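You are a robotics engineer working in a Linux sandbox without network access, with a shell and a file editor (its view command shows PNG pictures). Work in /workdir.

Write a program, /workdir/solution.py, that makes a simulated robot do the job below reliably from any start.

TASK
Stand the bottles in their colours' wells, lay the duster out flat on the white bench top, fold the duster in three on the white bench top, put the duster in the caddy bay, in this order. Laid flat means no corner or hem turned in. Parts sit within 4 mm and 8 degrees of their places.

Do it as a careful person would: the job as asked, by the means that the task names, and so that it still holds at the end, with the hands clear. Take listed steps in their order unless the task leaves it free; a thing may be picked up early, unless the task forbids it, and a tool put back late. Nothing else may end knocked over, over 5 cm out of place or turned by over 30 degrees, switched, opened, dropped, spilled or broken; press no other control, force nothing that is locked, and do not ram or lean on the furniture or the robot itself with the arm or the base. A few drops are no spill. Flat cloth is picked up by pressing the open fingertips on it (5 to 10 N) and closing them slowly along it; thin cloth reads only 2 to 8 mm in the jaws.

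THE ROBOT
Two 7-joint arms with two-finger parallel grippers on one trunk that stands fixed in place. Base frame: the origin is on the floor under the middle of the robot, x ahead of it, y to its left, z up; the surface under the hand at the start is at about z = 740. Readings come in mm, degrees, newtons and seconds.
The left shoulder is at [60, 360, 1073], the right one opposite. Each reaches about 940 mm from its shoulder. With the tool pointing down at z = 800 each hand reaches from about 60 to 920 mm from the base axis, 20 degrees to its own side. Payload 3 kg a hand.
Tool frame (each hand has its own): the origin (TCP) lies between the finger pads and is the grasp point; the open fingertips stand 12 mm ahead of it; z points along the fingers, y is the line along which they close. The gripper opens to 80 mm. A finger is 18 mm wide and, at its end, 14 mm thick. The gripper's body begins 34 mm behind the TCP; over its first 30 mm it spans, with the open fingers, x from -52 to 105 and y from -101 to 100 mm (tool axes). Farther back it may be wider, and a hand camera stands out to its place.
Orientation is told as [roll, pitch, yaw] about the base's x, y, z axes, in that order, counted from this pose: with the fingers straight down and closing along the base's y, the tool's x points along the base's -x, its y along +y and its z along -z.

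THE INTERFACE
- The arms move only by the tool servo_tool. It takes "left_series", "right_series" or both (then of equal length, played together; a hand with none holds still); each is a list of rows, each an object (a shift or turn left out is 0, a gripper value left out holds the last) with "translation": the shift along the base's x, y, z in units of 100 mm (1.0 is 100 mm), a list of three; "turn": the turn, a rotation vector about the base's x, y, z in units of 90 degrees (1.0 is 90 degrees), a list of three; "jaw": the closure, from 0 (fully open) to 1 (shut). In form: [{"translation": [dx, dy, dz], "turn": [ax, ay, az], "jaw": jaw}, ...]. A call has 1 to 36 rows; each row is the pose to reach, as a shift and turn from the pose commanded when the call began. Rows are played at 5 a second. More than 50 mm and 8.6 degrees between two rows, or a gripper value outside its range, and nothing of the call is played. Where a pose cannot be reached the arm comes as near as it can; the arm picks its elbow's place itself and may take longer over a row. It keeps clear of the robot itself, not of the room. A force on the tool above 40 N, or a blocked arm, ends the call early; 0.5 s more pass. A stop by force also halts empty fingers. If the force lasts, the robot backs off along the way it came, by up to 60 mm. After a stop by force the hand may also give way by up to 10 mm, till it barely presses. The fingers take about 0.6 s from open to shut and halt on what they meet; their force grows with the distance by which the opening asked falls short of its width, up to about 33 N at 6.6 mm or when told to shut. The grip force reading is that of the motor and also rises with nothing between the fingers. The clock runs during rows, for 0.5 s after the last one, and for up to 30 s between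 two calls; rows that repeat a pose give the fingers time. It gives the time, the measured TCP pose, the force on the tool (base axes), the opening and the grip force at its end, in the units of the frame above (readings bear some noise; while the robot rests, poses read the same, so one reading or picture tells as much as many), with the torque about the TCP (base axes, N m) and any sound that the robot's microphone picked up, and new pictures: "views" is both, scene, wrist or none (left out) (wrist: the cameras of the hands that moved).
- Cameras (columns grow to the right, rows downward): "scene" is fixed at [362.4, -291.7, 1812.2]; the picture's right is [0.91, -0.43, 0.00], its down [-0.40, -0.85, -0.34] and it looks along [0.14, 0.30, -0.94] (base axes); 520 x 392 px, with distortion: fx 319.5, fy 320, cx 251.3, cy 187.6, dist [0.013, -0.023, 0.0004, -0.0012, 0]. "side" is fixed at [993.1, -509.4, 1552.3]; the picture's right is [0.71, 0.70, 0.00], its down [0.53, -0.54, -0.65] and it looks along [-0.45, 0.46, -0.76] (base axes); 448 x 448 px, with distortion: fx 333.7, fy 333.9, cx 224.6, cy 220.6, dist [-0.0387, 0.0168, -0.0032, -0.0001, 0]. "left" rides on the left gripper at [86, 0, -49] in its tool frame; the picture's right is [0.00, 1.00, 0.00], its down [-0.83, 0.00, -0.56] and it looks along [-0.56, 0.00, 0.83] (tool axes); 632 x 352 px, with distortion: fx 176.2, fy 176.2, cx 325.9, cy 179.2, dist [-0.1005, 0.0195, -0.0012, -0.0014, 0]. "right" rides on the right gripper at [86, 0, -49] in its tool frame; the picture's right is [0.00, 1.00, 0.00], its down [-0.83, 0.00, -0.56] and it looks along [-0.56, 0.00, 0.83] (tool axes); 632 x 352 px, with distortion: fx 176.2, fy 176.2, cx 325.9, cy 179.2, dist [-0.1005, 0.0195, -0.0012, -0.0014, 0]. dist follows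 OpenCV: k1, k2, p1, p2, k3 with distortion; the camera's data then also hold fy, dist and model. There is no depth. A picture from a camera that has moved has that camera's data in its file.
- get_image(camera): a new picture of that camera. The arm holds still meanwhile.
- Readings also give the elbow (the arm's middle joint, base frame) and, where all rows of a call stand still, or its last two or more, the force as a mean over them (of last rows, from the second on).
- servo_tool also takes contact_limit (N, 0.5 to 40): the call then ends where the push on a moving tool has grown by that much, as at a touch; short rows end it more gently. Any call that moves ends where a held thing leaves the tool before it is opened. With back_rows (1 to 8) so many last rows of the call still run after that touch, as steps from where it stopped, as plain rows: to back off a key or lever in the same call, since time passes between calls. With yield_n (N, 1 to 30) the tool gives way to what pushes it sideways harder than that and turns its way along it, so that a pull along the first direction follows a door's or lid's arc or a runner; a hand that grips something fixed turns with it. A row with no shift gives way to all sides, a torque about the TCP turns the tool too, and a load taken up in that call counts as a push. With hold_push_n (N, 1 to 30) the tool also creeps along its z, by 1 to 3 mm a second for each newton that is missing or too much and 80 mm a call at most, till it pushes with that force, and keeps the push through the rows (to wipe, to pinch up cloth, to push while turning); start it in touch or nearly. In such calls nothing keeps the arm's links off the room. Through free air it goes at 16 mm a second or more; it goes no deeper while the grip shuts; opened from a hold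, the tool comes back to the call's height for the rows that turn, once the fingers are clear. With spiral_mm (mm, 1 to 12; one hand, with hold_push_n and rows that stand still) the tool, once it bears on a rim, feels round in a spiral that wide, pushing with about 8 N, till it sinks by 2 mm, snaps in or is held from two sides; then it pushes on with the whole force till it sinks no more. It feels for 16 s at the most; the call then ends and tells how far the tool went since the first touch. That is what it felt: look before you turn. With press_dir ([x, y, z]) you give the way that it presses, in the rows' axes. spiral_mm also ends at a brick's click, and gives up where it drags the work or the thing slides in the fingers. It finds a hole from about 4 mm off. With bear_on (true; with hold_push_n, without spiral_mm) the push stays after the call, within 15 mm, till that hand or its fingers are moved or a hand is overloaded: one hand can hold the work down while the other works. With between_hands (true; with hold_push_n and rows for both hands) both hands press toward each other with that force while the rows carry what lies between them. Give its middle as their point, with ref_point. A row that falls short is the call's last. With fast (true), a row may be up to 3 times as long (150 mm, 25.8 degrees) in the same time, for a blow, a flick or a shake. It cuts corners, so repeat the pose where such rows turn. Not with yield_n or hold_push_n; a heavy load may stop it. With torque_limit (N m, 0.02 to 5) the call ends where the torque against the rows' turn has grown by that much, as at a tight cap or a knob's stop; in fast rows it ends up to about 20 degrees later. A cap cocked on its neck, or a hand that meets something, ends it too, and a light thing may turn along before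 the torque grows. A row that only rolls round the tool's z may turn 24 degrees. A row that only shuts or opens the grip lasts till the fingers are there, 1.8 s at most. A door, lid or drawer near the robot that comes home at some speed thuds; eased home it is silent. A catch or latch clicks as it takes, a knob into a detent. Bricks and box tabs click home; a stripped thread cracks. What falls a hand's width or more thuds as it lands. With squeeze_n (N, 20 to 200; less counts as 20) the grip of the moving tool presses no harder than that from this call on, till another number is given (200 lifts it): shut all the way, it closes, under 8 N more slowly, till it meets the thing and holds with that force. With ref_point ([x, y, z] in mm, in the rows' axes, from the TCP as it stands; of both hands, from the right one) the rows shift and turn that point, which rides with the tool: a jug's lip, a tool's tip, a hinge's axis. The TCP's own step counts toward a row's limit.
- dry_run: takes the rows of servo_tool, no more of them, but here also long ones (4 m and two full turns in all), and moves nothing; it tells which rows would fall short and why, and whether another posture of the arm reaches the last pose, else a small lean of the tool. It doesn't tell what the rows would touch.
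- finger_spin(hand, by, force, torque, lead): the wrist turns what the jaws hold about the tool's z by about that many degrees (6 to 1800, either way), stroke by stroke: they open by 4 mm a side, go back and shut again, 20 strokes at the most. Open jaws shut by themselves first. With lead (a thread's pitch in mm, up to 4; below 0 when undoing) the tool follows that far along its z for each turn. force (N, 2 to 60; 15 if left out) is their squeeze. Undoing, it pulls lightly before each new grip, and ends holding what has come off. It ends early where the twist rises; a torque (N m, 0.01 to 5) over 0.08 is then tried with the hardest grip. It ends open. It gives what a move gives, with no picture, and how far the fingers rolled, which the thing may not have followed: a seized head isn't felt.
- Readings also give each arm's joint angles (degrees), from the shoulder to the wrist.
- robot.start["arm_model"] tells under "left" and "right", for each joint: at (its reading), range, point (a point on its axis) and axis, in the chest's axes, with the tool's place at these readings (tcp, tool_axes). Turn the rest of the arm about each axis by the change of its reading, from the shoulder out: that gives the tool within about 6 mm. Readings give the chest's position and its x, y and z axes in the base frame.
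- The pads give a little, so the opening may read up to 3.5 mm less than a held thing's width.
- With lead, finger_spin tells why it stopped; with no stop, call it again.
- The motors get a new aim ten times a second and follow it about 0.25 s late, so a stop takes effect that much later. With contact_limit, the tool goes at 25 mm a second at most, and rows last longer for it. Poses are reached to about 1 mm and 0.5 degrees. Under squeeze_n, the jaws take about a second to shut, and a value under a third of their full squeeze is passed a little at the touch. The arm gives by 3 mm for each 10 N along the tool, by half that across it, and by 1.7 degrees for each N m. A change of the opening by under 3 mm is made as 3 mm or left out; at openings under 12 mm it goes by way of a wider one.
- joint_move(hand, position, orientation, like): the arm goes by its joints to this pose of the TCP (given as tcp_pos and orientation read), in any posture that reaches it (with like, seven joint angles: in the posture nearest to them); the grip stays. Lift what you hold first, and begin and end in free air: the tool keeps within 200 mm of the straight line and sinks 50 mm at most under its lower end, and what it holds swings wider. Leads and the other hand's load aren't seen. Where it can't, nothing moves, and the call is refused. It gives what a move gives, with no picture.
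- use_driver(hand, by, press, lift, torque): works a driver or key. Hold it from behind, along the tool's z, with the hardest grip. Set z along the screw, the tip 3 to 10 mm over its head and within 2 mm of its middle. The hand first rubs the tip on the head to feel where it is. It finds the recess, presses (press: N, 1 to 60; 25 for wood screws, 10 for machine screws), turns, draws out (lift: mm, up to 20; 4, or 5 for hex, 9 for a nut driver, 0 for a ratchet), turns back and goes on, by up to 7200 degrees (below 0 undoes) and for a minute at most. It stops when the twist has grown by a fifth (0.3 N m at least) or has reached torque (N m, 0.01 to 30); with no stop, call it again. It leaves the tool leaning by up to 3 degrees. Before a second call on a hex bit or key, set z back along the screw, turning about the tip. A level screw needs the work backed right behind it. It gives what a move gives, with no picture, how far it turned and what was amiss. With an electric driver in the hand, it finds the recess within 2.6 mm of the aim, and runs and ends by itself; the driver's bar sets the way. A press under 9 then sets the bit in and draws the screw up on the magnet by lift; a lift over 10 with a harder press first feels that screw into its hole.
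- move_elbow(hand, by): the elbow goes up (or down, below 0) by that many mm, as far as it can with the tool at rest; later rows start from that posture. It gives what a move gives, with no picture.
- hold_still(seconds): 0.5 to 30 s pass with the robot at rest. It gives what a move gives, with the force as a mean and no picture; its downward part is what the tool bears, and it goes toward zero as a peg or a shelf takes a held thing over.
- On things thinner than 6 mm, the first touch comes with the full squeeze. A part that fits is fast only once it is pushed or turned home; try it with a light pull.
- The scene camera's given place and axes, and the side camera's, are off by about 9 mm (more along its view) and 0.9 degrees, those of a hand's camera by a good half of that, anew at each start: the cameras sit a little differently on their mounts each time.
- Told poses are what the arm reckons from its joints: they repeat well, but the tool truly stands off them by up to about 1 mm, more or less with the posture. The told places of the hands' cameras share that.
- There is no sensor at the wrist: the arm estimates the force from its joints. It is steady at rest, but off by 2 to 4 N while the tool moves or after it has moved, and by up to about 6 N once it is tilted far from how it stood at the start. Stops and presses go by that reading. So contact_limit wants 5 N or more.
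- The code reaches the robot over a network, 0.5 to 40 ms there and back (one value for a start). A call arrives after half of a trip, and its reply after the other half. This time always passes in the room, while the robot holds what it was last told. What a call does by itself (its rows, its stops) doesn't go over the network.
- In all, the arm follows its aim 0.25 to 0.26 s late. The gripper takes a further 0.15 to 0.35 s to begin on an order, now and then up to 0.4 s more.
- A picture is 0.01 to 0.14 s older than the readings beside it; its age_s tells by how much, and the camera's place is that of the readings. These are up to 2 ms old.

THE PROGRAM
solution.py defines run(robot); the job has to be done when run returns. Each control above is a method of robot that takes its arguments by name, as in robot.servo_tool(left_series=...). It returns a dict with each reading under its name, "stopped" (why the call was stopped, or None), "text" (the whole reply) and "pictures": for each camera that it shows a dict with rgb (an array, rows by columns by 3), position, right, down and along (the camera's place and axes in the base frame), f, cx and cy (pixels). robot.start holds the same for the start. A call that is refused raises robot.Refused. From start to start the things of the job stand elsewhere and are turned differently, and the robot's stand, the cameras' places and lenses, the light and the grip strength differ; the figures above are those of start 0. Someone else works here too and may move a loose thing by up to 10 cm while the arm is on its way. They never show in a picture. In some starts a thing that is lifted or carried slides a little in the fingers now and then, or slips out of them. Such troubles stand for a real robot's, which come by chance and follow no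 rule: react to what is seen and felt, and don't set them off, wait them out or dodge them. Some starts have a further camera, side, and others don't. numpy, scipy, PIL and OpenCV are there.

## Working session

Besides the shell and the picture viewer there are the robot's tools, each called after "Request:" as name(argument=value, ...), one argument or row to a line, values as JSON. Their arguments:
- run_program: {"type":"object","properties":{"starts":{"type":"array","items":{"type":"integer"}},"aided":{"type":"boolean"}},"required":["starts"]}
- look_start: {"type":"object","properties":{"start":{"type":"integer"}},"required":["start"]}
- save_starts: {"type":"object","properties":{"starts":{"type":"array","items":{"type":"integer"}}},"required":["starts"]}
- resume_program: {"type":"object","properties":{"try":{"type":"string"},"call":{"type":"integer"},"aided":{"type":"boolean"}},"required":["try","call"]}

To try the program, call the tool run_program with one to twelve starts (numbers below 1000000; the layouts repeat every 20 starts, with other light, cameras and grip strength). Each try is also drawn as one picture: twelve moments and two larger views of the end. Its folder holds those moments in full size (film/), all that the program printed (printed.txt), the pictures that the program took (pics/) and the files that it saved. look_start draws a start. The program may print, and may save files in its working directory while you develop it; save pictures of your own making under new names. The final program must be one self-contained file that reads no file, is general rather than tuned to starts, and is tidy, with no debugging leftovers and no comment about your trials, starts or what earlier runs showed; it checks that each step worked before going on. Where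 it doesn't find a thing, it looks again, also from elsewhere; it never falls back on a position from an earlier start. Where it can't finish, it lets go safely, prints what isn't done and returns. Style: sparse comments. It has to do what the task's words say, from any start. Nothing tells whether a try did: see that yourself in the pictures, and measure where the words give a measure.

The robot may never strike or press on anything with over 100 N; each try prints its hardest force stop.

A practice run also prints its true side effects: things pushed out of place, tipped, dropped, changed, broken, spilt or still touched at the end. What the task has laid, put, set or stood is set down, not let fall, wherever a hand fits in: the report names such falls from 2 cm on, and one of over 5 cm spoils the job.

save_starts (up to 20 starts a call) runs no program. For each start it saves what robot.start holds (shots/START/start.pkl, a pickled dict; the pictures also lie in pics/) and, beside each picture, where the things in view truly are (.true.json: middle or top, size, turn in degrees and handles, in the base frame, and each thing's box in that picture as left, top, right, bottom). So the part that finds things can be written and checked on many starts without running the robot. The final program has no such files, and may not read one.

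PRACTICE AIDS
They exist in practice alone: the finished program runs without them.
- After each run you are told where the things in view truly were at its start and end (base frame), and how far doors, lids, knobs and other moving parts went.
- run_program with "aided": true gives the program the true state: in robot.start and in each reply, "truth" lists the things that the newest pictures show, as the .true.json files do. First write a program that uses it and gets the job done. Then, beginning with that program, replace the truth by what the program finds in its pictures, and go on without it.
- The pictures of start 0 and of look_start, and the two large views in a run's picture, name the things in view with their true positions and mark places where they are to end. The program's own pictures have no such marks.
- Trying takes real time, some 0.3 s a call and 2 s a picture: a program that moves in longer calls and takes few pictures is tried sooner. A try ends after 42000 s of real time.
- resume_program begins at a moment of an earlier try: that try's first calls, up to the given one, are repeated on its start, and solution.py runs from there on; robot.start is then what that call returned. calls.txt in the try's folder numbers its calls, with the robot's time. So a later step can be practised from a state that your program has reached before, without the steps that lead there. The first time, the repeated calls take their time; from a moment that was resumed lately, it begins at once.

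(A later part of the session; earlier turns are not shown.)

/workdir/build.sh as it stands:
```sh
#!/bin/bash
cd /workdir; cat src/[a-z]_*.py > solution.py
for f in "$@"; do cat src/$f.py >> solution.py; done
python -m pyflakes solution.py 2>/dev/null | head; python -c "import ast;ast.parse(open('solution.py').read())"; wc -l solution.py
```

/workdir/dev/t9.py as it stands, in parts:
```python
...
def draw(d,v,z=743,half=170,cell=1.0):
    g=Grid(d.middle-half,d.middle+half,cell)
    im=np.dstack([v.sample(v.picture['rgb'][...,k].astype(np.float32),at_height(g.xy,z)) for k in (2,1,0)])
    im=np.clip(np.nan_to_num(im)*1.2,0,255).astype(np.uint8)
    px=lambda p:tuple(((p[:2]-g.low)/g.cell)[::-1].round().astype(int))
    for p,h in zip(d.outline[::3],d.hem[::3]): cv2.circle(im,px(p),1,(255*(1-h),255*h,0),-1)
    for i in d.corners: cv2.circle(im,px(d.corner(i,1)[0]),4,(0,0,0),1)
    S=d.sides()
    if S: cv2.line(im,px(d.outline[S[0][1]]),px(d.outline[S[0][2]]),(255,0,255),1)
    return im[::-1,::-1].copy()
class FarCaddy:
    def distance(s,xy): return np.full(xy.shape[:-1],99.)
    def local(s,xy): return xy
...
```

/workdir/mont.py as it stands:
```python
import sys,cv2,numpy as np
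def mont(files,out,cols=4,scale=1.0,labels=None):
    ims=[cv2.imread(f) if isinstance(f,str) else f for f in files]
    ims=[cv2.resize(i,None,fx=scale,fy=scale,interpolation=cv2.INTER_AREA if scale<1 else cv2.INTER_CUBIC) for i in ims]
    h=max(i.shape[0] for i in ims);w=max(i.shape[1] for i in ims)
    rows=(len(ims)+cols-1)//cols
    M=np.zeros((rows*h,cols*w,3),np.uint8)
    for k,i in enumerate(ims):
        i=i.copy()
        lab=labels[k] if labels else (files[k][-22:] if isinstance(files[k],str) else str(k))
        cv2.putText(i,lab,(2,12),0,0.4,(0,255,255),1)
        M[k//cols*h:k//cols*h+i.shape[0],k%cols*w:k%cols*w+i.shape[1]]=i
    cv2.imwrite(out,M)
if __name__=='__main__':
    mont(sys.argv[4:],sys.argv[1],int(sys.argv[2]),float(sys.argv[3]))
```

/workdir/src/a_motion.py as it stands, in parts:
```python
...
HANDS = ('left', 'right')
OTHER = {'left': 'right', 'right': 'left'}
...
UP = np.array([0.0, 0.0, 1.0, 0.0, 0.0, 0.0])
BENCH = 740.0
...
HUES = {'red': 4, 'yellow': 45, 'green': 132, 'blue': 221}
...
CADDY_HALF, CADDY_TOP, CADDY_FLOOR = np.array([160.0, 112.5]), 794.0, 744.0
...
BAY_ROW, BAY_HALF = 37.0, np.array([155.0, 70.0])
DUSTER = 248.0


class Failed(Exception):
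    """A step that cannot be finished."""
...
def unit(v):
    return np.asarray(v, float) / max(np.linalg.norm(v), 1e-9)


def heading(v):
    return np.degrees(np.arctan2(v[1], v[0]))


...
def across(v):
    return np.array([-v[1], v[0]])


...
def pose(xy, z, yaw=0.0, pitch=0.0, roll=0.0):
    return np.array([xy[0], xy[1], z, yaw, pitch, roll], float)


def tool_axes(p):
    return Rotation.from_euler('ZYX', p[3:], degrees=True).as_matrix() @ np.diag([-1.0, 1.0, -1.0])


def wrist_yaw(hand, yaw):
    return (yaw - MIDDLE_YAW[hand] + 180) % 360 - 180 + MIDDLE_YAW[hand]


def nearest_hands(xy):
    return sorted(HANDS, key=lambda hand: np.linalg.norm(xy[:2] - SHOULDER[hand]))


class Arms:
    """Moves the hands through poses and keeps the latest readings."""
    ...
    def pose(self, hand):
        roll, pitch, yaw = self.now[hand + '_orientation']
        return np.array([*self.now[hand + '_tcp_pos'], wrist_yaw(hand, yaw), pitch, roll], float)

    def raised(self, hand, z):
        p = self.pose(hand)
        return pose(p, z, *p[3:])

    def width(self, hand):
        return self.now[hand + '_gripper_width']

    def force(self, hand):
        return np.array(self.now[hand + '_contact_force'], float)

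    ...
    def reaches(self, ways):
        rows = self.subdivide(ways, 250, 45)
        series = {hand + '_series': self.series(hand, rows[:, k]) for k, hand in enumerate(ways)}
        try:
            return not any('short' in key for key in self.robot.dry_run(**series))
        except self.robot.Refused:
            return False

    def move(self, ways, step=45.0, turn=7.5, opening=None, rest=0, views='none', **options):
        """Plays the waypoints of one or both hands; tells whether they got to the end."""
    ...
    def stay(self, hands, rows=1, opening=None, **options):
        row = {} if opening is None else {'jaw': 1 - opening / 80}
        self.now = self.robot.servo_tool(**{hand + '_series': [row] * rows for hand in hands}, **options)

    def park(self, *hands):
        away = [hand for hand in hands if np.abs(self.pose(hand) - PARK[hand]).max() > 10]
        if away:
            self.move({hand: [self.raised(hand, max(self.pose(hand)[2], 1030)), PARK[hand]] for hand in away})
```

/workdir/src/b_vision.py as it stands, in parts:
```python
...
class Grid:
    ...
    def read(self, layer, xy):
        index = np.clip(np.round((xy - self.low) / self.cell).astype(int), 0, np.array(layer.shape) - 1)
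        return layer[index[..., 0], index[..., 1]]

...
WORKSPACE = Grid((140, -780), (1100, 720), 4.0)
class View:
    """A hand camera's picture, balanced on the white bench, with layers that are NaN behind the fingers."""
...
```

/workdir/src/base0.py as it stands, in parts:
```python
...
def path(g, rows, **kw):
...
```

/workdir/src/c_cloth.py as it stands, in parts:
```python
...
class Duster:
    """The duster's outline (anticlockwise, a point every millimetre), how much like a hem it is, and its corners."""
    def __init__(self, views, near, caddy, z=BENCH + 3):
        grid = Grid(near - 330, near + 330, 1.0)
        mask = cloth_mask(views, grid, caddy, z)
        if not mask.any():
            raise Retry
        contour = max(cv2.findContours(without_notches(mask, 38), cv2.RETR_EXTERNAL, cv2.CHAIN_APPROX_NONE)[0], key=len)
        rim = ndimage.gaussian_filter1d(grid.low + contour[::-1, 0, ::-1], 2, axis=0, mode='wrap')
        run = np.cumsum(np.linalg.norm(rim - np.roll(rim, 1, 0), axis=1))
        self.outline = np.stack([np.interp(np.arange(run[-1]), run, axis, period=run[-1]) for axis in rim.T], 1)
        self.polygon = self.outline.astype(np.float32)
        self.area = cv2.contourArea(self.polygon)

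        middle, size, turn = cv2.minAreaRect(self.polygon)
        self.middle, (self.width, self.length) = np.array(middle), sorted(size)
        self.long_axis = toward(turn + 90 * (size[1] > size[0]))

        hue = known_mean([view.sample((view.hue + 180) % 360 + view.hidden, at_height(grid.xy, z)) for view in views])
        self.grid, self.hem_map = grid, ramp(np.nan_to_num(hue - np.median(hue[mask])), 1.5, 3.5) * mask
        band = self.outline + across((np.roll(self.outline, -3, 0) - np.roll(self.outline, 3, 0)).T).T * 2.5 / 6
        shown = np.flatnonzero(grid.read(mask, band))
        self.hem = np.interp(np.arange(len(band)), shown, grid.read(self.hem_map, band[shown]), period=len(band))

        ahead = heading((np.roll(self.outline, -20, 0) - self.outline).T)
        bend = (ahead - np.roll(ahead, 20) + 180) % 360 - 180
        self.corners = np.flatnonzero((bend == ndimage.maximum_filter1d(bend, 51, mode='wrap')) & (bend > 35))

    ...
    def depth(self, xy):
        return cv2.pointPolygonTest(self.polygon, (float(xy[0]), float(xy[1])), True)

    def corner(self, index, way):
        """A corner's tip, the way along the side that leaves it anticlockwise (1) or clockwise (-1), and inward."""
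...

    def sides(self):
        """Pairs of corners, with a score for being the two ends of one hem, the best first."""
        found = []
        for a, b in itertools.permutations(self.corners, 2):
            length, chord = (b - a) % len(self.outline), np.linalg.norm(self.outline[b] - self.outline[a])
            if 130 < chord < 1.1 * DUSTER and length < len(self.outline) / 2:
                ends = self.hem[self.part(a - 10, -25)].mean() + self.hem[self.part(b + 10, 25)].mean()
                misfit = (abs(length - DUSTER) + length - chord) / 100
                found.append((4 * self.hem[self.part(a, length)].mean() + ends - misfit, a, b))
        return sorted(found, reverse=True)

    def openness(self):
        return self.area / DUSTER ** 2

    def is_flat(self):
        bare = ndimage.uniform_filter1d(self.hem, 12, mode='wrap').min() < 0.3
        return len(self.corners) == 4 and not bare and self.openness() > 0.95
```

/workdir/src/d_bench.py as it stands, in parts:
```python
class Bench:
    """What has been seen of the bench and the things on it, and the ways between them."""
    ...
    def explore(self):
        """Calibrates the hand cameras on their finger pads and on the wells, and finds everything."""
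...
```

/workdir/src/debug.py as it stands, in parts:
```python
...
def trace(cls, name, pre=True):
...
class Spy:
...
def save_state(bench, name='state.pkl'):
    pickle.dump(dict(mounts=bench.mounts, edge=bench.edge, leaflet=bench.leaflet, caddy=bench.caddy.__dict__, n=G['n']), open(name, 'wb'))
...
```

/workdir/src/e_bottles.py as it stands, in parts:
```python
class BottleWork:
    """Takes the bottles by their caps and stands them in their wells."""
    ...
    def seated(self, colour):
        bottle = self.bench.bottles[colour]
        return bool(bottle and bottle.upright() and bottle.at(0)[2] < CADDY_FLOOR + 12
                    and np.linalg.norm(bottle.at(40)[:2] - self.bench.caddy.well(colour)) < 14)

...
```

View /workdir/v/a.png

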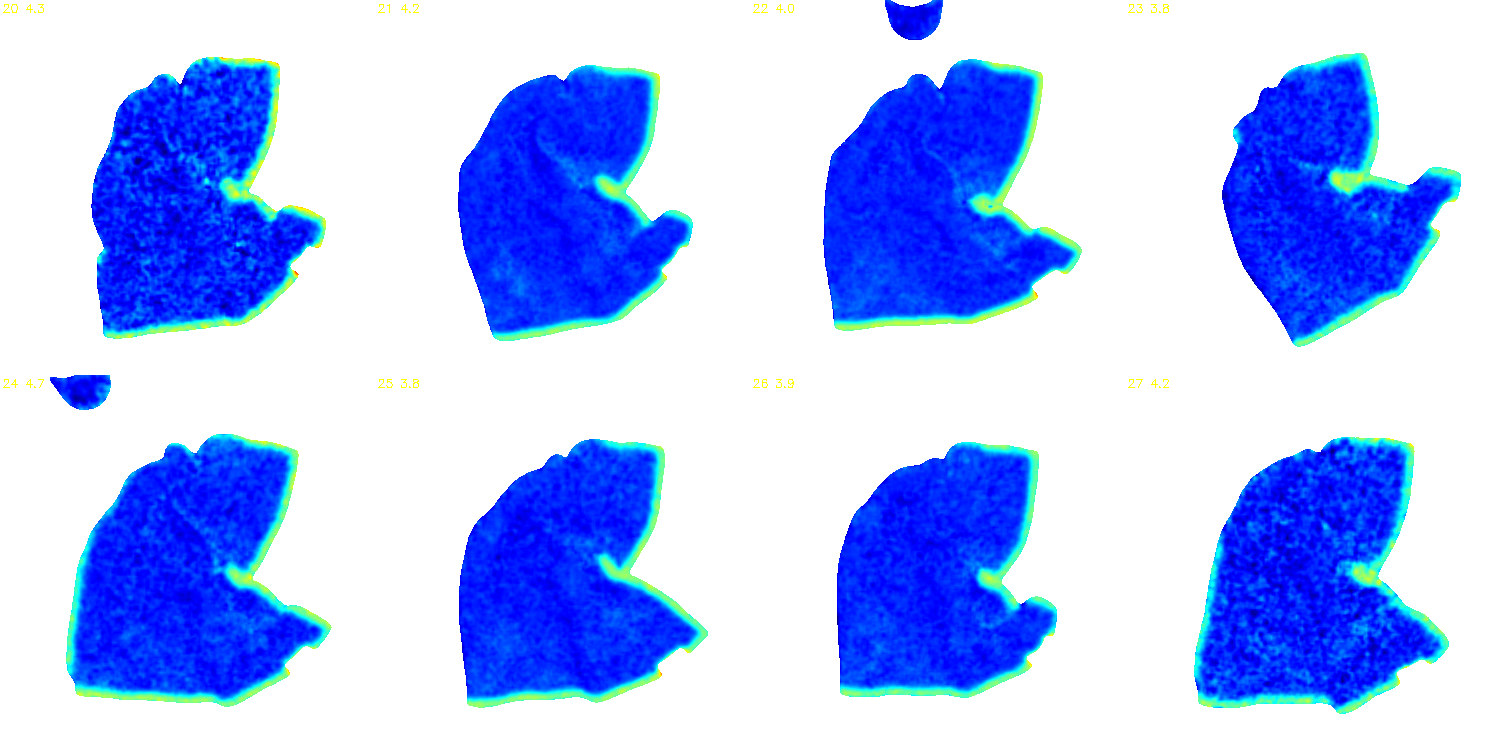

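```bash
cd /workdir && sed -i 's/contour\[::-1, 0, ::-1\]/contour[:, 0, ::-1]/' src/c_cloth.py && cd dev && python t9.py
```

```text
20 0.1 True 0.5 0.44 [ 0.18 -1.37] [(4.8, 151), (4.5, 222), (1.6, 329)]
21 0.07 True 0.49 0.44 [-1.46 -0.96] [(4.2, 204), (0.9, 339)]
22 0.08 True 0.53 0.48 [-0.05  0.92] [(5.0, 170), (4.6, 219), (1.0, 340)]
23 0.07 True 0.45 0.41 [ 0.75 -2.12] [(4.3, 203), (1.4, 319)]
24 0.09 True 0.54 0.49 [ 1.96 -3.63] [(5.3, 229), (5.0, 169), (2.8, 336)]
25 0.08 True 0.5 0.46 [ 0.07 -2.03] [(5.1, 168), (4.5, 210), (1.2, 324)]
26 0.08 True 0.47 0.43 [-1.29 -2.46] [(4.2, 207), (1.4, 315)]
27 0.08 True 0.53 0.49 [-1.82 -3.64] [(4.8, 220), (4.8, 180), (4.4, 282)]
28 0.07 True 0.48 0.44 [ 1.65 -0.95] [(4.5, 209), (1.1, 332)]
29 0.06 True 0.5 0.45 [-2.5  -3.12] [(4.9, 160), (4.5, 217), (1.4, 327)]
```

View /workdir/v/a.png

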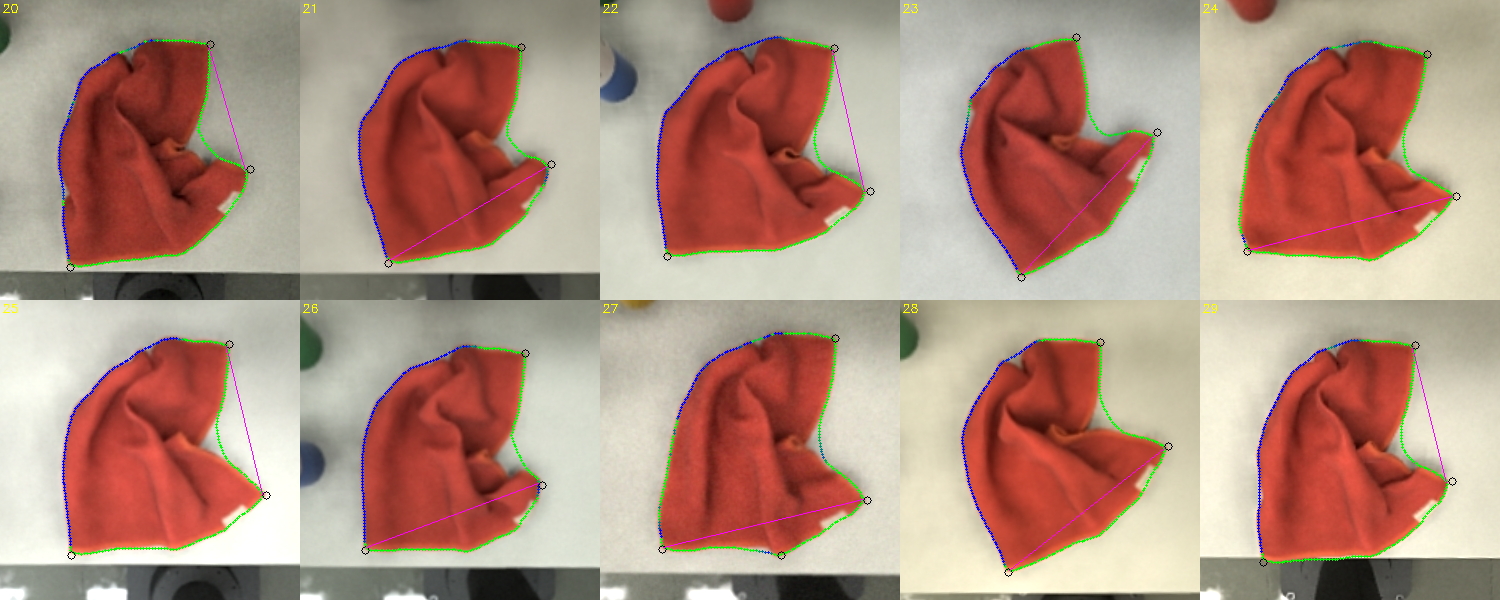

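```bash
cd /workdir && python - <<'E'
s=open('src/c_cloth.py').read()
s=s.replace('''    def sides(self):''','''    def hold(self, index, way, inset):
        """Where, and at which yaw, both fingertips stand on the cloth beside a corner, closing across its side."""
        tip, along, inward = self.corner(index, way)
        places = [tip + run * along + (inset + PINCH / 2) * inward for run in range(15, 50, 3)]
        return next((xy for xy in places if self.depth(xy + (PINCH / 2 + 7) * inward) > 9), places[-1]), heading(along)

    def sides(self):''')
open('src/c_cloth.py','w').write(s)
s=open('src/a_motion.py').read()
s=s.replace("DUSTER = 248.0\n","DUSTER, PINCH = 248.0, 30.0\n")
open('src/a_motion.py','w').write(s)
E
cat > src/f_duster.py <<'E'


class DusterWork:
    """Lays the duster out by two corners, folds its near and far thirds in, and lays the strip in the bay."""

    # A pinch's way in each fold: travel, height and lean; the fingers open at the third point.
    FOLDS = (((25, 60, 0), (65, 72, 20), (108, 55, 35), (150, 60, 35), (150, 90, 0)),
             ((25, 60, 0), (70, 75, 20), (118, 57, 35), (160, 62, 35), (160, 90, 0)))

    def __init__(self, arms, bench):
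        self.arms, self.bench = arms, bench
        self.duster = None
        self.near = WORKSPACE.xy[bench.cloth].mean(0)

    def spot(self):
        """The middle of the place where the duster is laid out."""
        row = np.array([(self.bench.edge + 195, y) for y in range(-200, 201, 10)])
        cramped = np.maximum(245 - self.bench.caddy.distance(row), 0)
        return row[(20 * cramped + np.abs(row[:, 1] - 20)).argmin()]

    def look(self):
        arms, bench = self.arms, self.bench
        for _ in range(3):
            goals = {'left': pose((self.near[0], max(self.near[1] + 330, 300)), 1000, -45), 'right': pose(self.near + (0, 50), 960, 90, 20)}
            goals['left'][0] = max(goals['left'][0], 400)
            arms.move({hand: [arms.raised(hand, max(arms.pose(hand)[2], 880)), goals[hand]] for hand in HANDS}, rest=2, opening=80)
            self.duster = Duster([bench.view('right')], self.near, bench.caddy)
            off, self.near = np.linalg.norm(self.duster.middle - self.near), self.duster.middle
            if off < 35:
                break
        return self.duster

    def grips(self, a, b, inset):
        """For each hand, its corner's index, the way along the side and the pose over it."""
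        ends = sorted(((a, 1), (b, -1)), key=lambda end: -self.duster.outline[end[0], 1])
        grips = {}
        for hand, (index, way) in zip(HANDS, ends):
            xy, yaw = self.duster.hold(index, way, inset)
            grips[hand] = index, way, pose(xy, BENCH + 14, wrist_yaw(hand, yaw))
        return grips

    def can_take(self, grips):
        places = {hand: place for hand, (_, _, place) in grips.items()}
        for place in places.values():
            body = place[:2] + [(x, y, 0) for x in (-30, 105) for y in (-100, 0, 100)] @ tool_axes(place).T[:, :2]
            if place[0] < self.bench.edge + 35 or self.bench.caddy.distance(body).min() < 5:
                return False
        return (np.linalg.norm((places['left'] - places['right'])[:2]) > 125
                and self.arms.reaches({hand: [place + 140 * UP, place] for hand, place in places.items()}))

    def take(self, grips, inset):
        arms, bench = self.arms, self.bench
        views = bench.look({hand: [place + 140 * UP, place + 70 * UP] for hand, (_, _, place) in grips.items()}, opening=PINCH)
        places = {}
        for view, (hand, (index, way, place)) in zip(views, grips.items()):
            close = Duster([view], place[:2], bench.caddy)
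            gaps = np.linalg.norm(close.outline[close.corners] - self.duster.outline[index], axis=1)
            if not len(gaps) or gaps.min() > 35:
                raise Retry
            places[hand] = pose(close.hold(close.corners[gaps.argmin()], way, inset)[0], *place[2:]) if gaps.min() < 8 else place
        self.pinch(places)
        return places

    def pinch(self, places):
        arms = self.arms
        if not arms.move({hand: [place + 45 * UP, place + 14 * UP] for hand, place in places.items()}, step=(15, 8)):
            raise Retry
        for _ in range(4):
            arms.stay(places, 6, hold_push_n=7)
            if all(arms.force(hand)[2] > 5 for hand in places):
                break
        arms.stay(places, opening=0, squeeze_n=40)
        self.carry({hand: arms.pose(hand) + 12 * UP for hand in places}, step=6)

    def carry(self, ways, **options):
        if not self.arms.move(ways, **options) or min(self.arms.width(hand) for hand in ways) < 1.2:
            raise Retry

    def release(self, hands):
        self.arms.stay(hands, opening=48)
        self.arms.move({hand: self.arms.pose(hand) + 60 * UP for hand in hands}, step=12)

    def let_go(self):
        arms = self.arms
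        holding = [hand for hand in HANDS if 1.2 <= arms.width(hand) < 25]
        self.arms.move({hand: arms.raised(hand, BENCH + 30) for hand in holding}, step=15) if holding else None
        self.release(HANDS)

    def spread(self, grips, inset):
        """Lifts the duster by the ends of one side, draws that taut and trails it down onto the bench."""
        arms, spot, sense = self.arms, self.spot(), grips['right'][1]

        def apart():
            return np.linalg.norm((arms.pose('left') - arms.pose('right'))[:3])

        def abreast(span, *points):
            return {hand: [pose(spot + (sense * x, side * span / 2), BENCH + z, -90 * side) for x, z in points]
                    for hand, side in zip(HANDS, (1, -1))}

        self.take(grips, inset)
        top = (-163, 280)
        self.carry({hand: arms.pose(hand) + 50 * UP for hand in HANDS}, step=20)
        self.carry(abreast(min(apart(), DUSTER - 45), top), step=25, rest=2)
        taut = not arms.move(abreast(DUSTER - 28, top), step=1.5, contact_limit=5)
        self.carry(abreast(apart() - 6 * taut, top, (47, 50), (107, 20)), step=(5, 18, 12))
        self.release(HANDS)
        self.near = spot

    def drag(self):
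        """Trails the duster toward the middle of its place with one hand."""
        arms, duster, spot = self.arms, self.duster, self.spot() + (50, 0)
        way = unit(spot - duster.middle)
        index = max(duster.corners, key=lambda k: duster.outline[k] @ way)
        xy, yaw = duster.hold(index, 1, 6)
        shift = spot - duster.middle
        for hand in nearest_hands(xy):
            arms.park(OTHER[hand])
            for turn in sorted((wrist_yaw(hand, yaw), wrist_yaw(hand, yaw + 180)), key=abs):
                place, goal = pose(xy, BENCH + 14, turn), pose(xy + shift, BENCH + 24, turn)
                if arms.reaches({hand: [place + 140 * UP, place, goal]}):
                    arms.move({hand: [place + 140 * UP, place + 70 * UP]}, opening=PINCH)
                    self.pinch({hand: place})
                    self.carry({hand: goal}, step=15)
                    self.release([hand])
                    self.near = spot
                    return
        raise Retry

    def lay_flat(self):
        for _ in range(6):
            try:
                duster = self.look()
                if duster.is_flat():
                    return
                inset = 2 if duster.openness() > 0.7 else 6
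                sides = duster.sides()
                options = (self.grips(a, b, inset) for score, a, b in sides[:4] if score > sides[0][0] - 1)
                grips = next((grips for grips in options if self.can_take(grips)), None)
                if grips:
                    self.spread(grips, inset)
                else:
                    self.drag()
            except Retry:
                self.let_go()
        raise Failed('the duster could not be laid flat')

    def fold(self, stage):
        duster = self.duster
        ends = zip(duster.corners, np.roll(duster.corners, -1))
        a, b = (min, max)[stage](ends, key=lambda pair: duster.outline[list(pair), 0].sum())
        inward = across(unit(duster.outline[b] - duster.outline[a]))
        grips = self.grips(a, b, 2)
        places = self.take(grips, 2)
        ways = {hand: [pose(place[:2] + travel * inward, BENCH + z, place[3], 0, -grips[hand][1] * lean)
                       for travel, z, lean in self.FOLDS[stage]] for hand, place in places.items()}
        self.carry({hand: way[:3] for hand, way in ways.items()}, step=9)
        self.arms.stay(HANDS, opening=50)
        self.arms.move({hand: way[3:] for hand, way in ways.items()}, step=8)
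        self.near = self.near + inward * DUSTER / 6
        return self.look()

    def stow(self):
        arms, bench, duster, hand = self.arms, self.bench, self.duster, 'right'
        along = duster.long_axis * np.sign(duster.long_axis[1])
        place = pose(duster.middle - (duster.length / 2 - 22) * along, BENCH + 19, heading(along) - 90)
        arms.move({hand: [place + 140 * UP, place + 70 * UP]}, opening=50)
        self.pinch({hand: place})
        yaw = heading(bench.caddy.axes[0]) - 90
        way = [pose(bench.caddy.place((x, BAY_ROW)), BENCH + z, yaw) for x, z in ((130, 320), (130, 260), (-65, 60), (-92, 28))]
        self.carry({hand: [pose(duster.middle, BENCH + 320, place[3]), way[0]]}, step=20, rest=3)
        self.carry({hand: way[1:]}, step=12)
        self.release([hand])
        self.near = bench.caddy.place((0, BAY_ROW))
        arms.move({hand: [arms.raised(hand, 960), pose(self.near + (50, 0), 960, 0, 20)]}, rest=2, opening=80)
        self.duster = Duster([bench.view('right')], self.near, bench.caddy, CADDY_FLOOR + 8)
E
cat >> src/debug.py <<'E'
def _dbg(s): return f'<D mid{s.middle} {s.length:.0f}x{s.width:.0f} ax{heading(s.long_axis):.0f} open={s.openness():.3f} nc={len(s.corners)} hem={s.hem.mean():.2f}>'
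Duster.dbg = _dbg
for n in [n for n, f in vars(DusterWork).items() if callable(f) and n not in ('__init__', 'carry', 'spot', 'run')]: trace(DusterWork, n)
_look = DusterWork.look
def look(self, *a, **k):
    d = _look(self, *a, **k); t = G['spy'].T.get('duster', (0, {}))[1]
    print(f'L{G["n"]} {d.length:.0f}x{d.width:.0f} o={d.openness():.2f}/{t.get("lies_open")} nc={len(d.corners)}', end='; ')
    G.setdefault('looks', []).append((G['n'], d.middle)); pickle.dump(G['looks'], open('looks.pkl', 'wb'))
    return d
DusterWork.look = look
E
cat > src/run_all.py <<'E'
def run(robot):
    t0 = time.time()
    arms = Arms(Spy(robot)); bench = Bench(arms)
    try:
        bench.explore(); save_state(bench)
        work = BottleWork(arms, bench); work.run()
        arms.park(*HANDS); save_state(bench)
        print('seated', [int(work.seated(c)) for c in HUES], 'calls', G['n'], 'real', round(time.time() - t0))
        d = DusterWork(arms, bench); d.lay_flat(); d.fold(0); d.fold(1); d.stow()
        print(bench.caddy.local(d.duster.middle) - (0, BAY_ROW), d.duster.dbg())
        arms.park(*HANDS)
    except (Failed, Retry) as e: print('failed', e)
    print('real', round(time.time() - t0))
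E
./build.sh debug run_all
```

```text
1282 solution.py
```

Request:
run_program(
  starts=[40,41,42,43,44,51],
  aided=true,
)

```text
start 40: the program ran to its end; ended at 338 s after 150 calls; force stops 0; side effects: none; picture: runs/022_start40/film.png
truly, at the start (base frame, mm): glass cleaner bottle middle [425.0, 234.0, 818.0], turned 104.0 degrees; bath cleaner bottle middle [735.0, 175.0, 818.0], turned -12.0 degrees; wood polish bottle middle [765.0, 369.0, 818.0], turned 138.0 degrees; air freshener bottle middle [607.0, 210.0, 818.0], turned 55.0 degrees; duster middle [498.0, 61.0, 756.0], its own corners [[530.0, 73.0, 742.0], [598.0, -12.0, 742.0], [473.0, -46.0, 751.0], [394.0, 107.0, 746.0]], 44% lying open; white bench top top [745.0, -100.0, 740.0], turned -90.0 degrees; caddy bay top [575.0, -363.0, 744.0], turned -90.0 degrees; address label middle [535.0, 875.0, 815.0], turned -90.0 degrees; label feeder middle [561.0, 875.0, 777.0], turned -90.0 degrees; caddy middle [575.0, -400.0, 767.0], turned -90.0 degrees
truly, at the end (base frame, mm): glass cleaner bottle middle [691.0, -473.0, 822.0], turned 104.0 degrees; bath cleaner bottle middle [614.0, -473.0, 822.0], turned -11.0 degrees; wood polish bottle middle [537.0, -473.0, 822.0], turned 139.0 degrees; air freshener bottle middle [460.0, -473.0, 822.0], turned 56.0 degrees; duster middle [601.0, -379.0, 757.0], its own corners [[728.0, -412.0, 775.0], [686.0, -376.0, 746.0], [472.0, -324.0, 748.0], [494.0, -377.0, 755.0]], 34% lying open; white bench top top [745.0, -100.0, 740.0], turned -90.0 degrees; caddy bay top [575.0, -363.0, 744.0], turned -90.0 degrees; caddy middle [575.0, -400.0, 767.0], turned -90.0 degrees
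seated [1, 1, 1, 1] calls 95 real 212
L97 215x187 o=0.50/0.44 nc=3; L112 268x243 o=1.01/0.93 nc=4; L124 283x159 o=0.68/0.63 nc=4; L135 297x86 o=0.38/0.34 nc=4; [32.3 -5.4] <D mid[ 607.1 -367.9] 283x105 ax173 open=0.381 nc=4 hem=0.51>
real 539

start 41: the program ran to its end; ended at 386 s after 194 calls; force stops 0; side effects: none; picture: runs/022_start41/film.png
truly, at the start (base frame, mm): glass cleaner bottle middle [575.0, 196.0, 818.0], turned 151.0 degrees; bath cleaner bottle middle [477.0, 352.0, 818.0], turned 158.0 degrees; wood polish bottle middle [572.0, 358.0, 818.0], turned 162.0 degrees; air freshener bottle middle [667.0, 337.0, 818.0], turned 178.0 degrees; duster middle [403.0, 171.0, 755.0], its own corners [[428.0, 177.0, 742.0], [496.0, 93.0, 742.0], [377.0, 67.0, 742.0], [307.0, 194.0, 745.0]], 44% lying open; white bench top top [645.0, 0.0, 740.0], turned -90.0 degrees; caddy bay top [475.0, -263.0, 744.0], turned -90.0 degrees; caddy middle [475.0, -300.0, 767.0], turned -90.0 degrees; caddy leaflet middle [865.0, 61.0, 873.0], turned -100.0 degrees
truly, at the end (base frame, mm): glass cleaner bottle middle [590.0, -373.0, 822.0], turned 153.0 degrees; bath cleaner bottle middle [513.0, -373.0, 822.0], turned 154.0 degrees; wood polish bottle middle [437.0, -373.0, 822.0], turned 162.0 degrees; air freshener bottle middle [359.0, -373.0, 822.0], turned 174.0 degrees; duster middle [441.0, 60.0, 745.0], its own corners [[517.0, -69.0, 742.0], [334.0, -70.0, 742.0], [341.0, 186.0, 744.0], [528.0, 197.0, 745.0]], 84% lying open; white bench top top [645.0, 0.0, 740.0], turned -90.0 degrees; caddy bay top [475.0, -263.0, 744.0], turned -90.0 degrees; caddy middle [475.0, -300.0, 767.0], turned -90.0 degrees
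seated [1, 1, 1, 1] calls 105 real 234
L107 205x183 o=0.49/0.44 nc=3; !! Retry  in carry:1098 call 115
L120 209x185 o=0.50/0.45 nc=3; L134 257x207 o=0.68/0.62 nc=3; L149 277x221 o=0.93/0.86 nc=4; L165 277x220 o=0.92/0.85 nc=4; L181 271x237 o=0.96/0.89 nc=4; !! Failed the duster could not be laid flat in lay_flat:1166 call 194
failed the duster could not be laid flat
real 664

start 42: the program ran to its end; ended at 392 s after 183 calls; force stops 0; side effects: none; picture: runs/022_start42/film.png
truly, at the start (base frame, mm): glass cleaner bottle middle [462.0, 288.0, 818.0], turned -7.0 degrees; bath cleaner bottle middle [542.0, 171.0, 818.0], turned -104.0 degrees; wood polish bottle middle [417.0, 384.0, 818.0], turned 104.0 degrees; air freshener bottle middle [557.0, 301.0, 818.0], turned -166.0 degrees; duster middle [400.0, 155.0, 755.0], its own corners [[434.0, 161.0, 742.0], [492.0, 69.0, 742.0], [352.0, 41.0, 750.0], [299.0, 214.0, 749.0]], 48% lying open; white bench top top [595.0, -50.0, 740.0], turned -90.0 degrees; caddy bay top [425.0, -313.0, 744.0], turned -90.0 degrees; caddy leaflet middle [729.0, 11.0, 873.0], turned -87.0 degrees; caddy middle [425.0, -350.0, 767.0], turned -90.0 degrees
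truly, at the end (base frame, mm): glass cleaner bottle middle [540.0, -424.0, 822.0], turned -8.0 degrees; bath cleaner bottle middle [464.0, -423.0, 822.0], turned -103.0 degrees; wood polish bottle middle [387.0, -423.0, 822.0], turned 103.0 degrees; air freshener bottle middle [309.0, -424.0, 822.0], turned -167.0 degrees; duster middle [427.0, 33.0, 746.0], its own corners [[351.0, 171.0, 742.0], [544.0, 142.0, 742.0], [527.0, -105.0, 747.0], [350.0, -92.0, 742.0]], 79% lying open; white bench top top [595.0, -50.0, 740.0], turned -90.0 degrees; caddy bay top [425.0, -313.0, 744.0], turned -90.0 degrees; caddy leaflet middle [729.0, 11.0, 873.0], turned -87.0 degrees; caddy middle [425.0, -350.0, 767.0], turned -90.0 degrees
seated [1, 1, 1, 1] calls 83 real 190
L85 207x204 o=0.53/0.48 nc=3; L101 268x244 o=1.00/0.93 nc=4; L119 273x242 o=1.04/0.96 nc=4; L136 272x243 o=1.03/0.97 nc=4; L152 274x238 o=0.97/0.88 nc=4; L168 271x241 o=1.02/0.96 nc=4; !! Failed the duster could not be laid flat in lay_flat:1166 call 183
failed the duster could not be laid flat
real 736

start 43: the program ran to its end; ended at 395 s after 186 calls; force stops 0; side effects: none; picture: runs/022_start43/film.png
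truly, at the start (base frame, mm): glass cleaner bottle middle [555.0, 366.0, 818.0], turned 119.0 degrees; bath cleaner bottle middle [463.0, 292.0, 818.0], turned 82.0 degrees; wood polish bottle middle [276.0, 349.0, 818.0], turned 154.0 degrees; air freshener bottle middle [640.0, 155.0, 818.0], turned -7.0 degrees; duster middle [385.0, 106.0, 755.0], its own corners [[400.0, 152.0, 742.0], [493.0, 65.0, 742.0], [396.0, -5.0, 759.0], [280.0, 101.0, 750.0]], 41% lying open; white bench top top [595.0, -100.0, 740.0], turned -90.0 degrees; caddy bay top [425.0, -363.0, 744.0], turned -90.0 degrees; caddy leaflet middle [768.0, -122.0, 873.0], turned -101.0 degrees
truly, at the end (base frame, mm): glass cleaner bottle middle [540.0, -475.0, 822.0], turned 117.0 degrees; bath cleaner bottle middle [463.0, -473.0, 822.0], turned 81.0 degrees; wood polish bottle middle [386.0, -473.0, 822.0], turned 153.0 degrees; air freshener bottle middle [309.0, -474.0, 822.0], turned -9.0 degrees; duster middle [439.0, 14.0, 745.0], its own corners [[362.0, 145.0, 742.0], [544.0, 143.0, 742.0], [532.0, -111.0, 743.0], [359.0, -120.0, 745.0]], 78% lying open; white bench top top [595.0, -100.0, 740.0], turned -90.0 degrees; caddy bay top [425.0, -363.0, 744.0], turned -90.0 degrees; caddy leaflet middle [768.0, -122.0, 873.0], turned -101.0 degrees; caddy middle [425.0, -400.0, 767.0], turned -90.0 degrees
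seated [1, 1, 1, 1] calls 95 real 245
L97 200x185 o=0.46/0.41 nc=3; L113 257x212 o=0.66/0.61 nc=3; L128 274x218 o=0.92/0.85 nc=4; L143 276x219 o=0.92/0.86 nc=4; L158 275x219 o=0.92/0.85 nc=4; L173 276x218 o=0.91/0.86 nc=4; !! Failed the duster could not be laid flat in lay_flat:1166 call 186
failed the duster could not be laid flat
real 742

start 44: the program ran to its end; ended at 369 s after 188 calls; force stops 0; side effects: none; picture: runs/022_start44/film.png
truly, at the start (base frame, mm): glass cleaner bottle middle [560.0, 253.0, 818.0], turned 144.0 degrees; bath cleaner bottle middle [679.0, 150.0, 818.0], turned -29.0 degrees; wood polish bottle middle [772.0, 218.0, 818.0], turned 73.0 degrees; air freshener bottle middle [655.0, 430.0, 818.0], turned 36.0 degrees; duster middle [534.0, 66.0, 754.0], its own corners [[572.0, 70.0, 742.0], [622.0, -21.0, 742.0], [483.0, -46.0, 744.0], [437.0, 151.0, 742.0]], 49% lying open; white bench top top [745.0, -100.0, 740.0], turned -90.0 degrees; caddy bay top [575.0, -363.0, 744.0], turned -90.0 degrees; caddy middle [575.0, -400.0, 767.0], turned -90.0 degrees
truly, at the end (base frame, mm): glass cleaner bottle middle [690.0, -474.0, 822.0], turned 144.0 degrees; bath cleaner bottle middle [613.0, -474.0, 822.0], turned -27.0 degrees; wood polish bottle middle [536.0, -472.0, 822.0], turned 73.0 degrees; air freshener bottle middle [458.0, -474.0, 822.0], turned 37.0 degrees; duster middle [589.0, 25.0, 743.0], its own corners [[472.0, 161.0, 746.0], [704.0, 152.0, 742.0], [698.0, -108.0, 742.0], [486.0, -92.0, 742.0]], 95% lying open; white bench top top [745.0, -100.0, 740.0], turned -90.0 degrees; caddy bay top [575.0, -363.0, 744.0], turned -90.0 degrees; caddy leaflet middle [923.0, -42.0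, 873.0], turned -89.0 degrees; caddy middle [575.0, -400.0, 767.0], turned -90.0 degrees
seated [1, 1, 1, 1] calls 114 real 260
L116 217x208 o=0.53/0.49 nc=3; !! Retry  in carry:1098 call 123
L128 225x218 o=0.57/0.53 nc=3; #135 t=269.5 l2 [447.5 146.7 764.6][-102.   -0.    0.] F[-2. -0.  1.] w=0.0 g=27.2 r2 [469.4 -28.1 764.6][124.   0.   0.] F[-0. -2. -1.] w=4.0 g=34.8 SLIP
!! Retry  in carry:1098 call 135
L140 224x218 o=0.59/0.55 nc=3; #147 t=291.2 l2 [449.8 147.7 764.8][-104.   -0.    0.] F[-2.  0.  1.] w=0.0 g=27.3 r2 [463.2 -31.6 764.1][114.   0.  -0.] F[ 0. -2. -2.] w=4.0 g=35.1 SLIP
!! Retry  in carry:1098 call 147
L152 224x221 o=0.61/0.56 nc=3; !! Retry  in carry:1098 call 159
L164 228x224 o=0.63/0.59 nc=3; L178 268x243 o=1.01/0.94 nc=4; !! Retry  in carry:1098 call 185
!! Failed the duster could not be laid flat in lay_flat:1166 call 188
failed the duster could not be laid flat
real 546

start 51: the program ran to its end; ended at 495 s after 230 calls; force stops 0; side effects: none; picture: runs/022_start51/film.png
truly, at the start (base frame, mm): glass cleaner bottle middle [327.0, 363.0, 818.0], turned -76.0 degrees; bath cleaner bottle middle [502.0, 230.0, 818.0], turned 71.0 degrees; wood polish bottle middle [530.0, 332.0, 818.0], turned -161.0 degrees; air freshener bottle middle [447.0, 352.0, 818.0], turned -42.0 degrees; duster middle [334.0, 175.0, 754.0], its own corners [[361.0, 176.0, 742.0], [434.0, 99.0, 742.0], [267.0, 57.0, 742.0], [236.0, 226.0, 749.0]], 48% lying open; white bench top top [595.0, 0.0, 740.0], turned -90.0 degrees; caddy bay top [425.0, -263.0, 744.0], turned -90.0 degrees; caddy leaflet middle [757.0, -30.0, 873.0], turned -102.0 degrees; caddy middle [425.0, -300.0, 767.0], turned -90.0 degrees
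truly, at the end (base frame, mm): glass cleaner bottle middle [541.0, -374.0, 822.0], turned -80.0 degrees; bath cleaner bottle middle [463.0, -373.0, 822.0], turned 72.0 degrees; wood polish bottle middle [387.0, -373.0, 822.0], turned -160.0 degrees; air freshener bottle middle [310.0, -374.0, 822.0], turned -42.0 degrees; duster middle [426.0, -259.0, 753.0], its own corners [[557.0, -219.0, 757.0], [319.0, -216.0, 759.0], [314.0, -286.0, 766.0], [550.0, -262.0, 755.0]], 34% lying open; white bench top top [595.0, 0.0, 740.0], turned -90.0 degrees; caddy bay top [425.0, -263.0, 744.0], turned -90.0 degrees; caddy middle [425.0, -300.0, 767.0], turned -90.0 degrees
!! Retry  in pick:833 call 26
!! Retry  in pick:833 call 38
!! Retry  in pick:833 call 50
!! Retry  in shift:858 call 101
seated [1, 1, 1, 1] calls 148 real 368
L150 218x202 o=0.54/0.48 nc=3; L168 261x240 o=0.73/0.68 nc=3; !! Retry  in carry:1098 call 175
L180 257x241 o=0.74/0.68 nc=3; L195 262x253 o=1.02/0.94 nc=4; L206 259x176 o=0.70/0.66 nc=4; L216 274x94 o=0.38/0.33 nc=5; [ 5.9 10.6] <D mid[ 431.3 -252.3] 262x103 ax7 open=0.384 nc=6 hem=0.47>
real 782
```

```bash
cd /workdir && cat >> dev/lib.py <<'E'
def load(run,name):
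    pc,hp,w,m,T=pickle.load(open(glob.glob(f'/workdir/runs/{run}/v{name}.pkl')[0],'rb'))
    pc['rgb']=cv2.imdecode(pc['rgb'],1)[...,::-1].copy(); v=View(pc,hp,w,m); v.T=T; return v
def rundirs(n,*sts): return [os.path.basename(f) for f in sorted(glob.glob(f'/workdir/runs/{int(n):03d}_*')) if not sts or f.split('start')[-1] in sts]
E
cat > dev/looks.py <<'E'
from t9 import *
# looks.py run scale cols slice [starts]
sc=float(sys.argv[2]); cols=int(sys.argv[3]); ims=[];labs=[]
for n in sys.argv[1].split(','):
 for run in rundirs(n,*sys.argv[5:]):
    try: L=eval("pickle.load(open(f'/workdir/runs/{run}/looks.pkl','rb'))["+sys.argv[4]+"]")
    except FileNotFoundError: continue
    for k,mid in L:
        v=load(run,f'{k:03d}r'); d=Duster([v],mid,FarCaddy())
        ims.append(draw(d,v,half=165,cell=1/sc)); labs.append(f'{run[9:]}:{k} {v.T.get("duster",{}).get("lies_open")}')
mont(ims,'../v/a.png',cols,1,labs)
E
sed -i 's/for p,h in zip(d.outline\[::3\],d.hem\[::3\]): cv2.circle(im,px(p),1,/for p,h in zip(d.outline[::5],d.hem[::5]): cv2.circle(im,px(p),0,/; s/^    if S: cv2.line/    if 0: cv2.line/' dev/t9.py; sed -i 's/(0,255,255),1)/(255,0,0),1)/' mont.py
cd dev; python looks.py 22 0.75 6 : 40 41 42 44
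```

```text
(no output)
```

View /workdir/v/a.png

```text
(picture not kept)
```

```bash
cd /workdir && awk '/^ *#149 /,/^ *#165 /' runs/022_start41/log.txt | grep -v -e 'bottle' -e 'caddy' | cut -c1-230
```

```text
    #149 t=None   {'taken': ''}
       TRUE duster [445.0, 59.0, 744.0]  [[515.0, -74.0, 742.0], [332.0, -70.0, 742.0], [340.0, 189.0, 742.0], [526.0, 191.0, 745.0]] 0.86 755.0
  look -> <D mid[437.4  60.7] 277x221 ax90 open=0.930 nc=4 hem=0.77>
  grips[767,81,2]
  grips -> {left:[767,1,[349.9 171.9 754.  -99.7   0.    0. ]],right:[81,-1,[347.9 -55.1 754.   93.9   0.    0. ]]}
  can_take[{left:[767,1,[349.9 171.9 754.  -99.7   0.    0. ]],right:[81,-1,[347.9 -55.1 754.   93.9   0.    0. ]]}]
    #150 dry {}
  can_take -> True
  spread[{left:[767,1,[349.9 171.9 754.  -99.7   0.    0. ]],right:[81,-1,[347.9 -55.1 754.   93.9   0.    0. ]]},2]
    take[{left:[767,1,[349.9 171.9 754.  -99.7   0.    0. ]],right:[81,-1,[347.9 -55.1 754.   93.9   0.    0. ]]},2]
      #151 t=299.6 l12 [349.5 171.8 824.1][-100.    0.    0.] F[ 1. -1. -2.] w=30.0 g=0.1 r12 [347.9 -55.4 823.5][94.  0.  0.] F[-0. -1.  1.] w=29.7 g=0.0   
      pinch[{left:[350.4 170.3 754.  -99.7   0.    0. ],right:[348.5 -54.2 754.   93.9   0.    0. ]}]
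        #152 t=301.6 l6 [350.9 170.2 768. ][-100.    0.   -0.] F[ 1. -0. -0.] w=30.0 g=0.1 r6 [349.1 -54.2 768.1][94.  0.  0.] F[-0. -1.  2.] w=29.7 g=0.2   
        #153 t=303.3 l6 [350.9 170.5 755.1][-100.    0.   -0.] F[-2. -1.  4.] w=30.0 g=0.0 r6 [348.3 -54.1 762.1][94.  0.  0.] F[-1. -1.  1.] w=29.7 g=0.0   
        #154 t=305.0 l6 [351.4 170.3 754.8][-100.    0.   -0.] F[-3. -0.  5.] w=30.0 g=0.1 r6 [348.2 -54.  756. ][94.  0.  0.] F[-1. -1.  3.] w=29.7 g=0.0   
        #155 t=306.7 l6 [351.4 170.4 754.7][-100.    0.   -0.] F[-2. -2.  6.] w=30.0 g=0.0 r6 [348.2 -53.8 755.4][94.  0. -0.] F[-2. -2.  7.] w=29.7 g=0.0   
        #156 t=308.9 l1 [352.2 169.7 755.1][-100.    0.    0.] F[ 0. -1.  6.] w=4.6 g=15.2 r1 [348.5 -53.6 755.5][94. -0. -0.] F[1. 0. 7.] w=4.3 g=23.9   
        #157 t=309.8 l2 [350.9 170.9 763.9][-100.    0.    0.] F[ 0. -1. -3.] w=4.3 g=15.1 r2 [348.6 -53.7 765.5][94. -0. -0.] F[-0. -0.  1.] w=4.1 g=23.5   
    take -> {left:[350.4 170.3 754.  -99.7   0.    0. ],right:[348.5 -54.2 754.   93.9   0.    0. ]}
    #158 t=310.9 l3 [350.8 170.8 814.1][-100.    0.    0.] F[-1. -2. -1.] w=4.3 g=15.1 r3 [348.6 -54.4 815.5][94. -0. -0.] F[ 0. -1.  1.] w=4.1 g=23.9   
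    #159 t=314.6 l16 [ 626.1  161.4 1020.5][-90.   0.   0.] F[ 0.  0. -2.] w=4.3 g=14.5 r16 [ 626.   -41.5 1019.6][90. -0.  0.] F[-0. -1.  1.] w=4.1 g=24.3   
    #160 t=316.3 l6 [ 625.7  169.8 1020. ][-90.  -0.  -0.] F[ 1. -1. -3.] w=4.3 g=14.6 r6 [ 626.2  -49.9 1020.2][90.  0.  0.] F[ 0. -1.  1.] w=4.1 g=23.8   
    #161 t=321.8 l25 [355.8 170.1 759.5][-90.  -0.   0.] F[ 1. -0.  0.] w=4.3 g=15.2 r25 [355.5 -50.1 760.6][90.  0.  0.] F[ 0. -0.  1.] w=4.1 g=23.6   
    release[[left,right]]
      #162 t=323.1 l1 [355.8 169.9 759.6][-90.  -0.  -0.] F[ 1. -0.  0.] w=48.6 g=0.1 r1 [355.5 -50.  760.4][90.  0.  0.] F[-0. -1.  1.] w=47.8 g=0.0   
      #163 t=324.6 l5 [356.9 170.1 819.7][-90.  -0.  -0.] F[-0. -1. -3.] w=48.6 g=0.0 r5 [355.4 -49.9 820.4][90.  0.  0.] F[ 1. -0.  1.] w=47.8 g=0.1   
  look[]
    #164 t=327.3 l11 [ 462.2  390.4 1000. ][-45.   0.   0.] F[-0. -1. -1.] w=79.9 g=0.0 r11 [463.5 110.4 959.8][90. 20.  0.] F[ 0. -1.  1.] w=79.9 g=0.0   
    #165 t=None   {'taken': ''}
```

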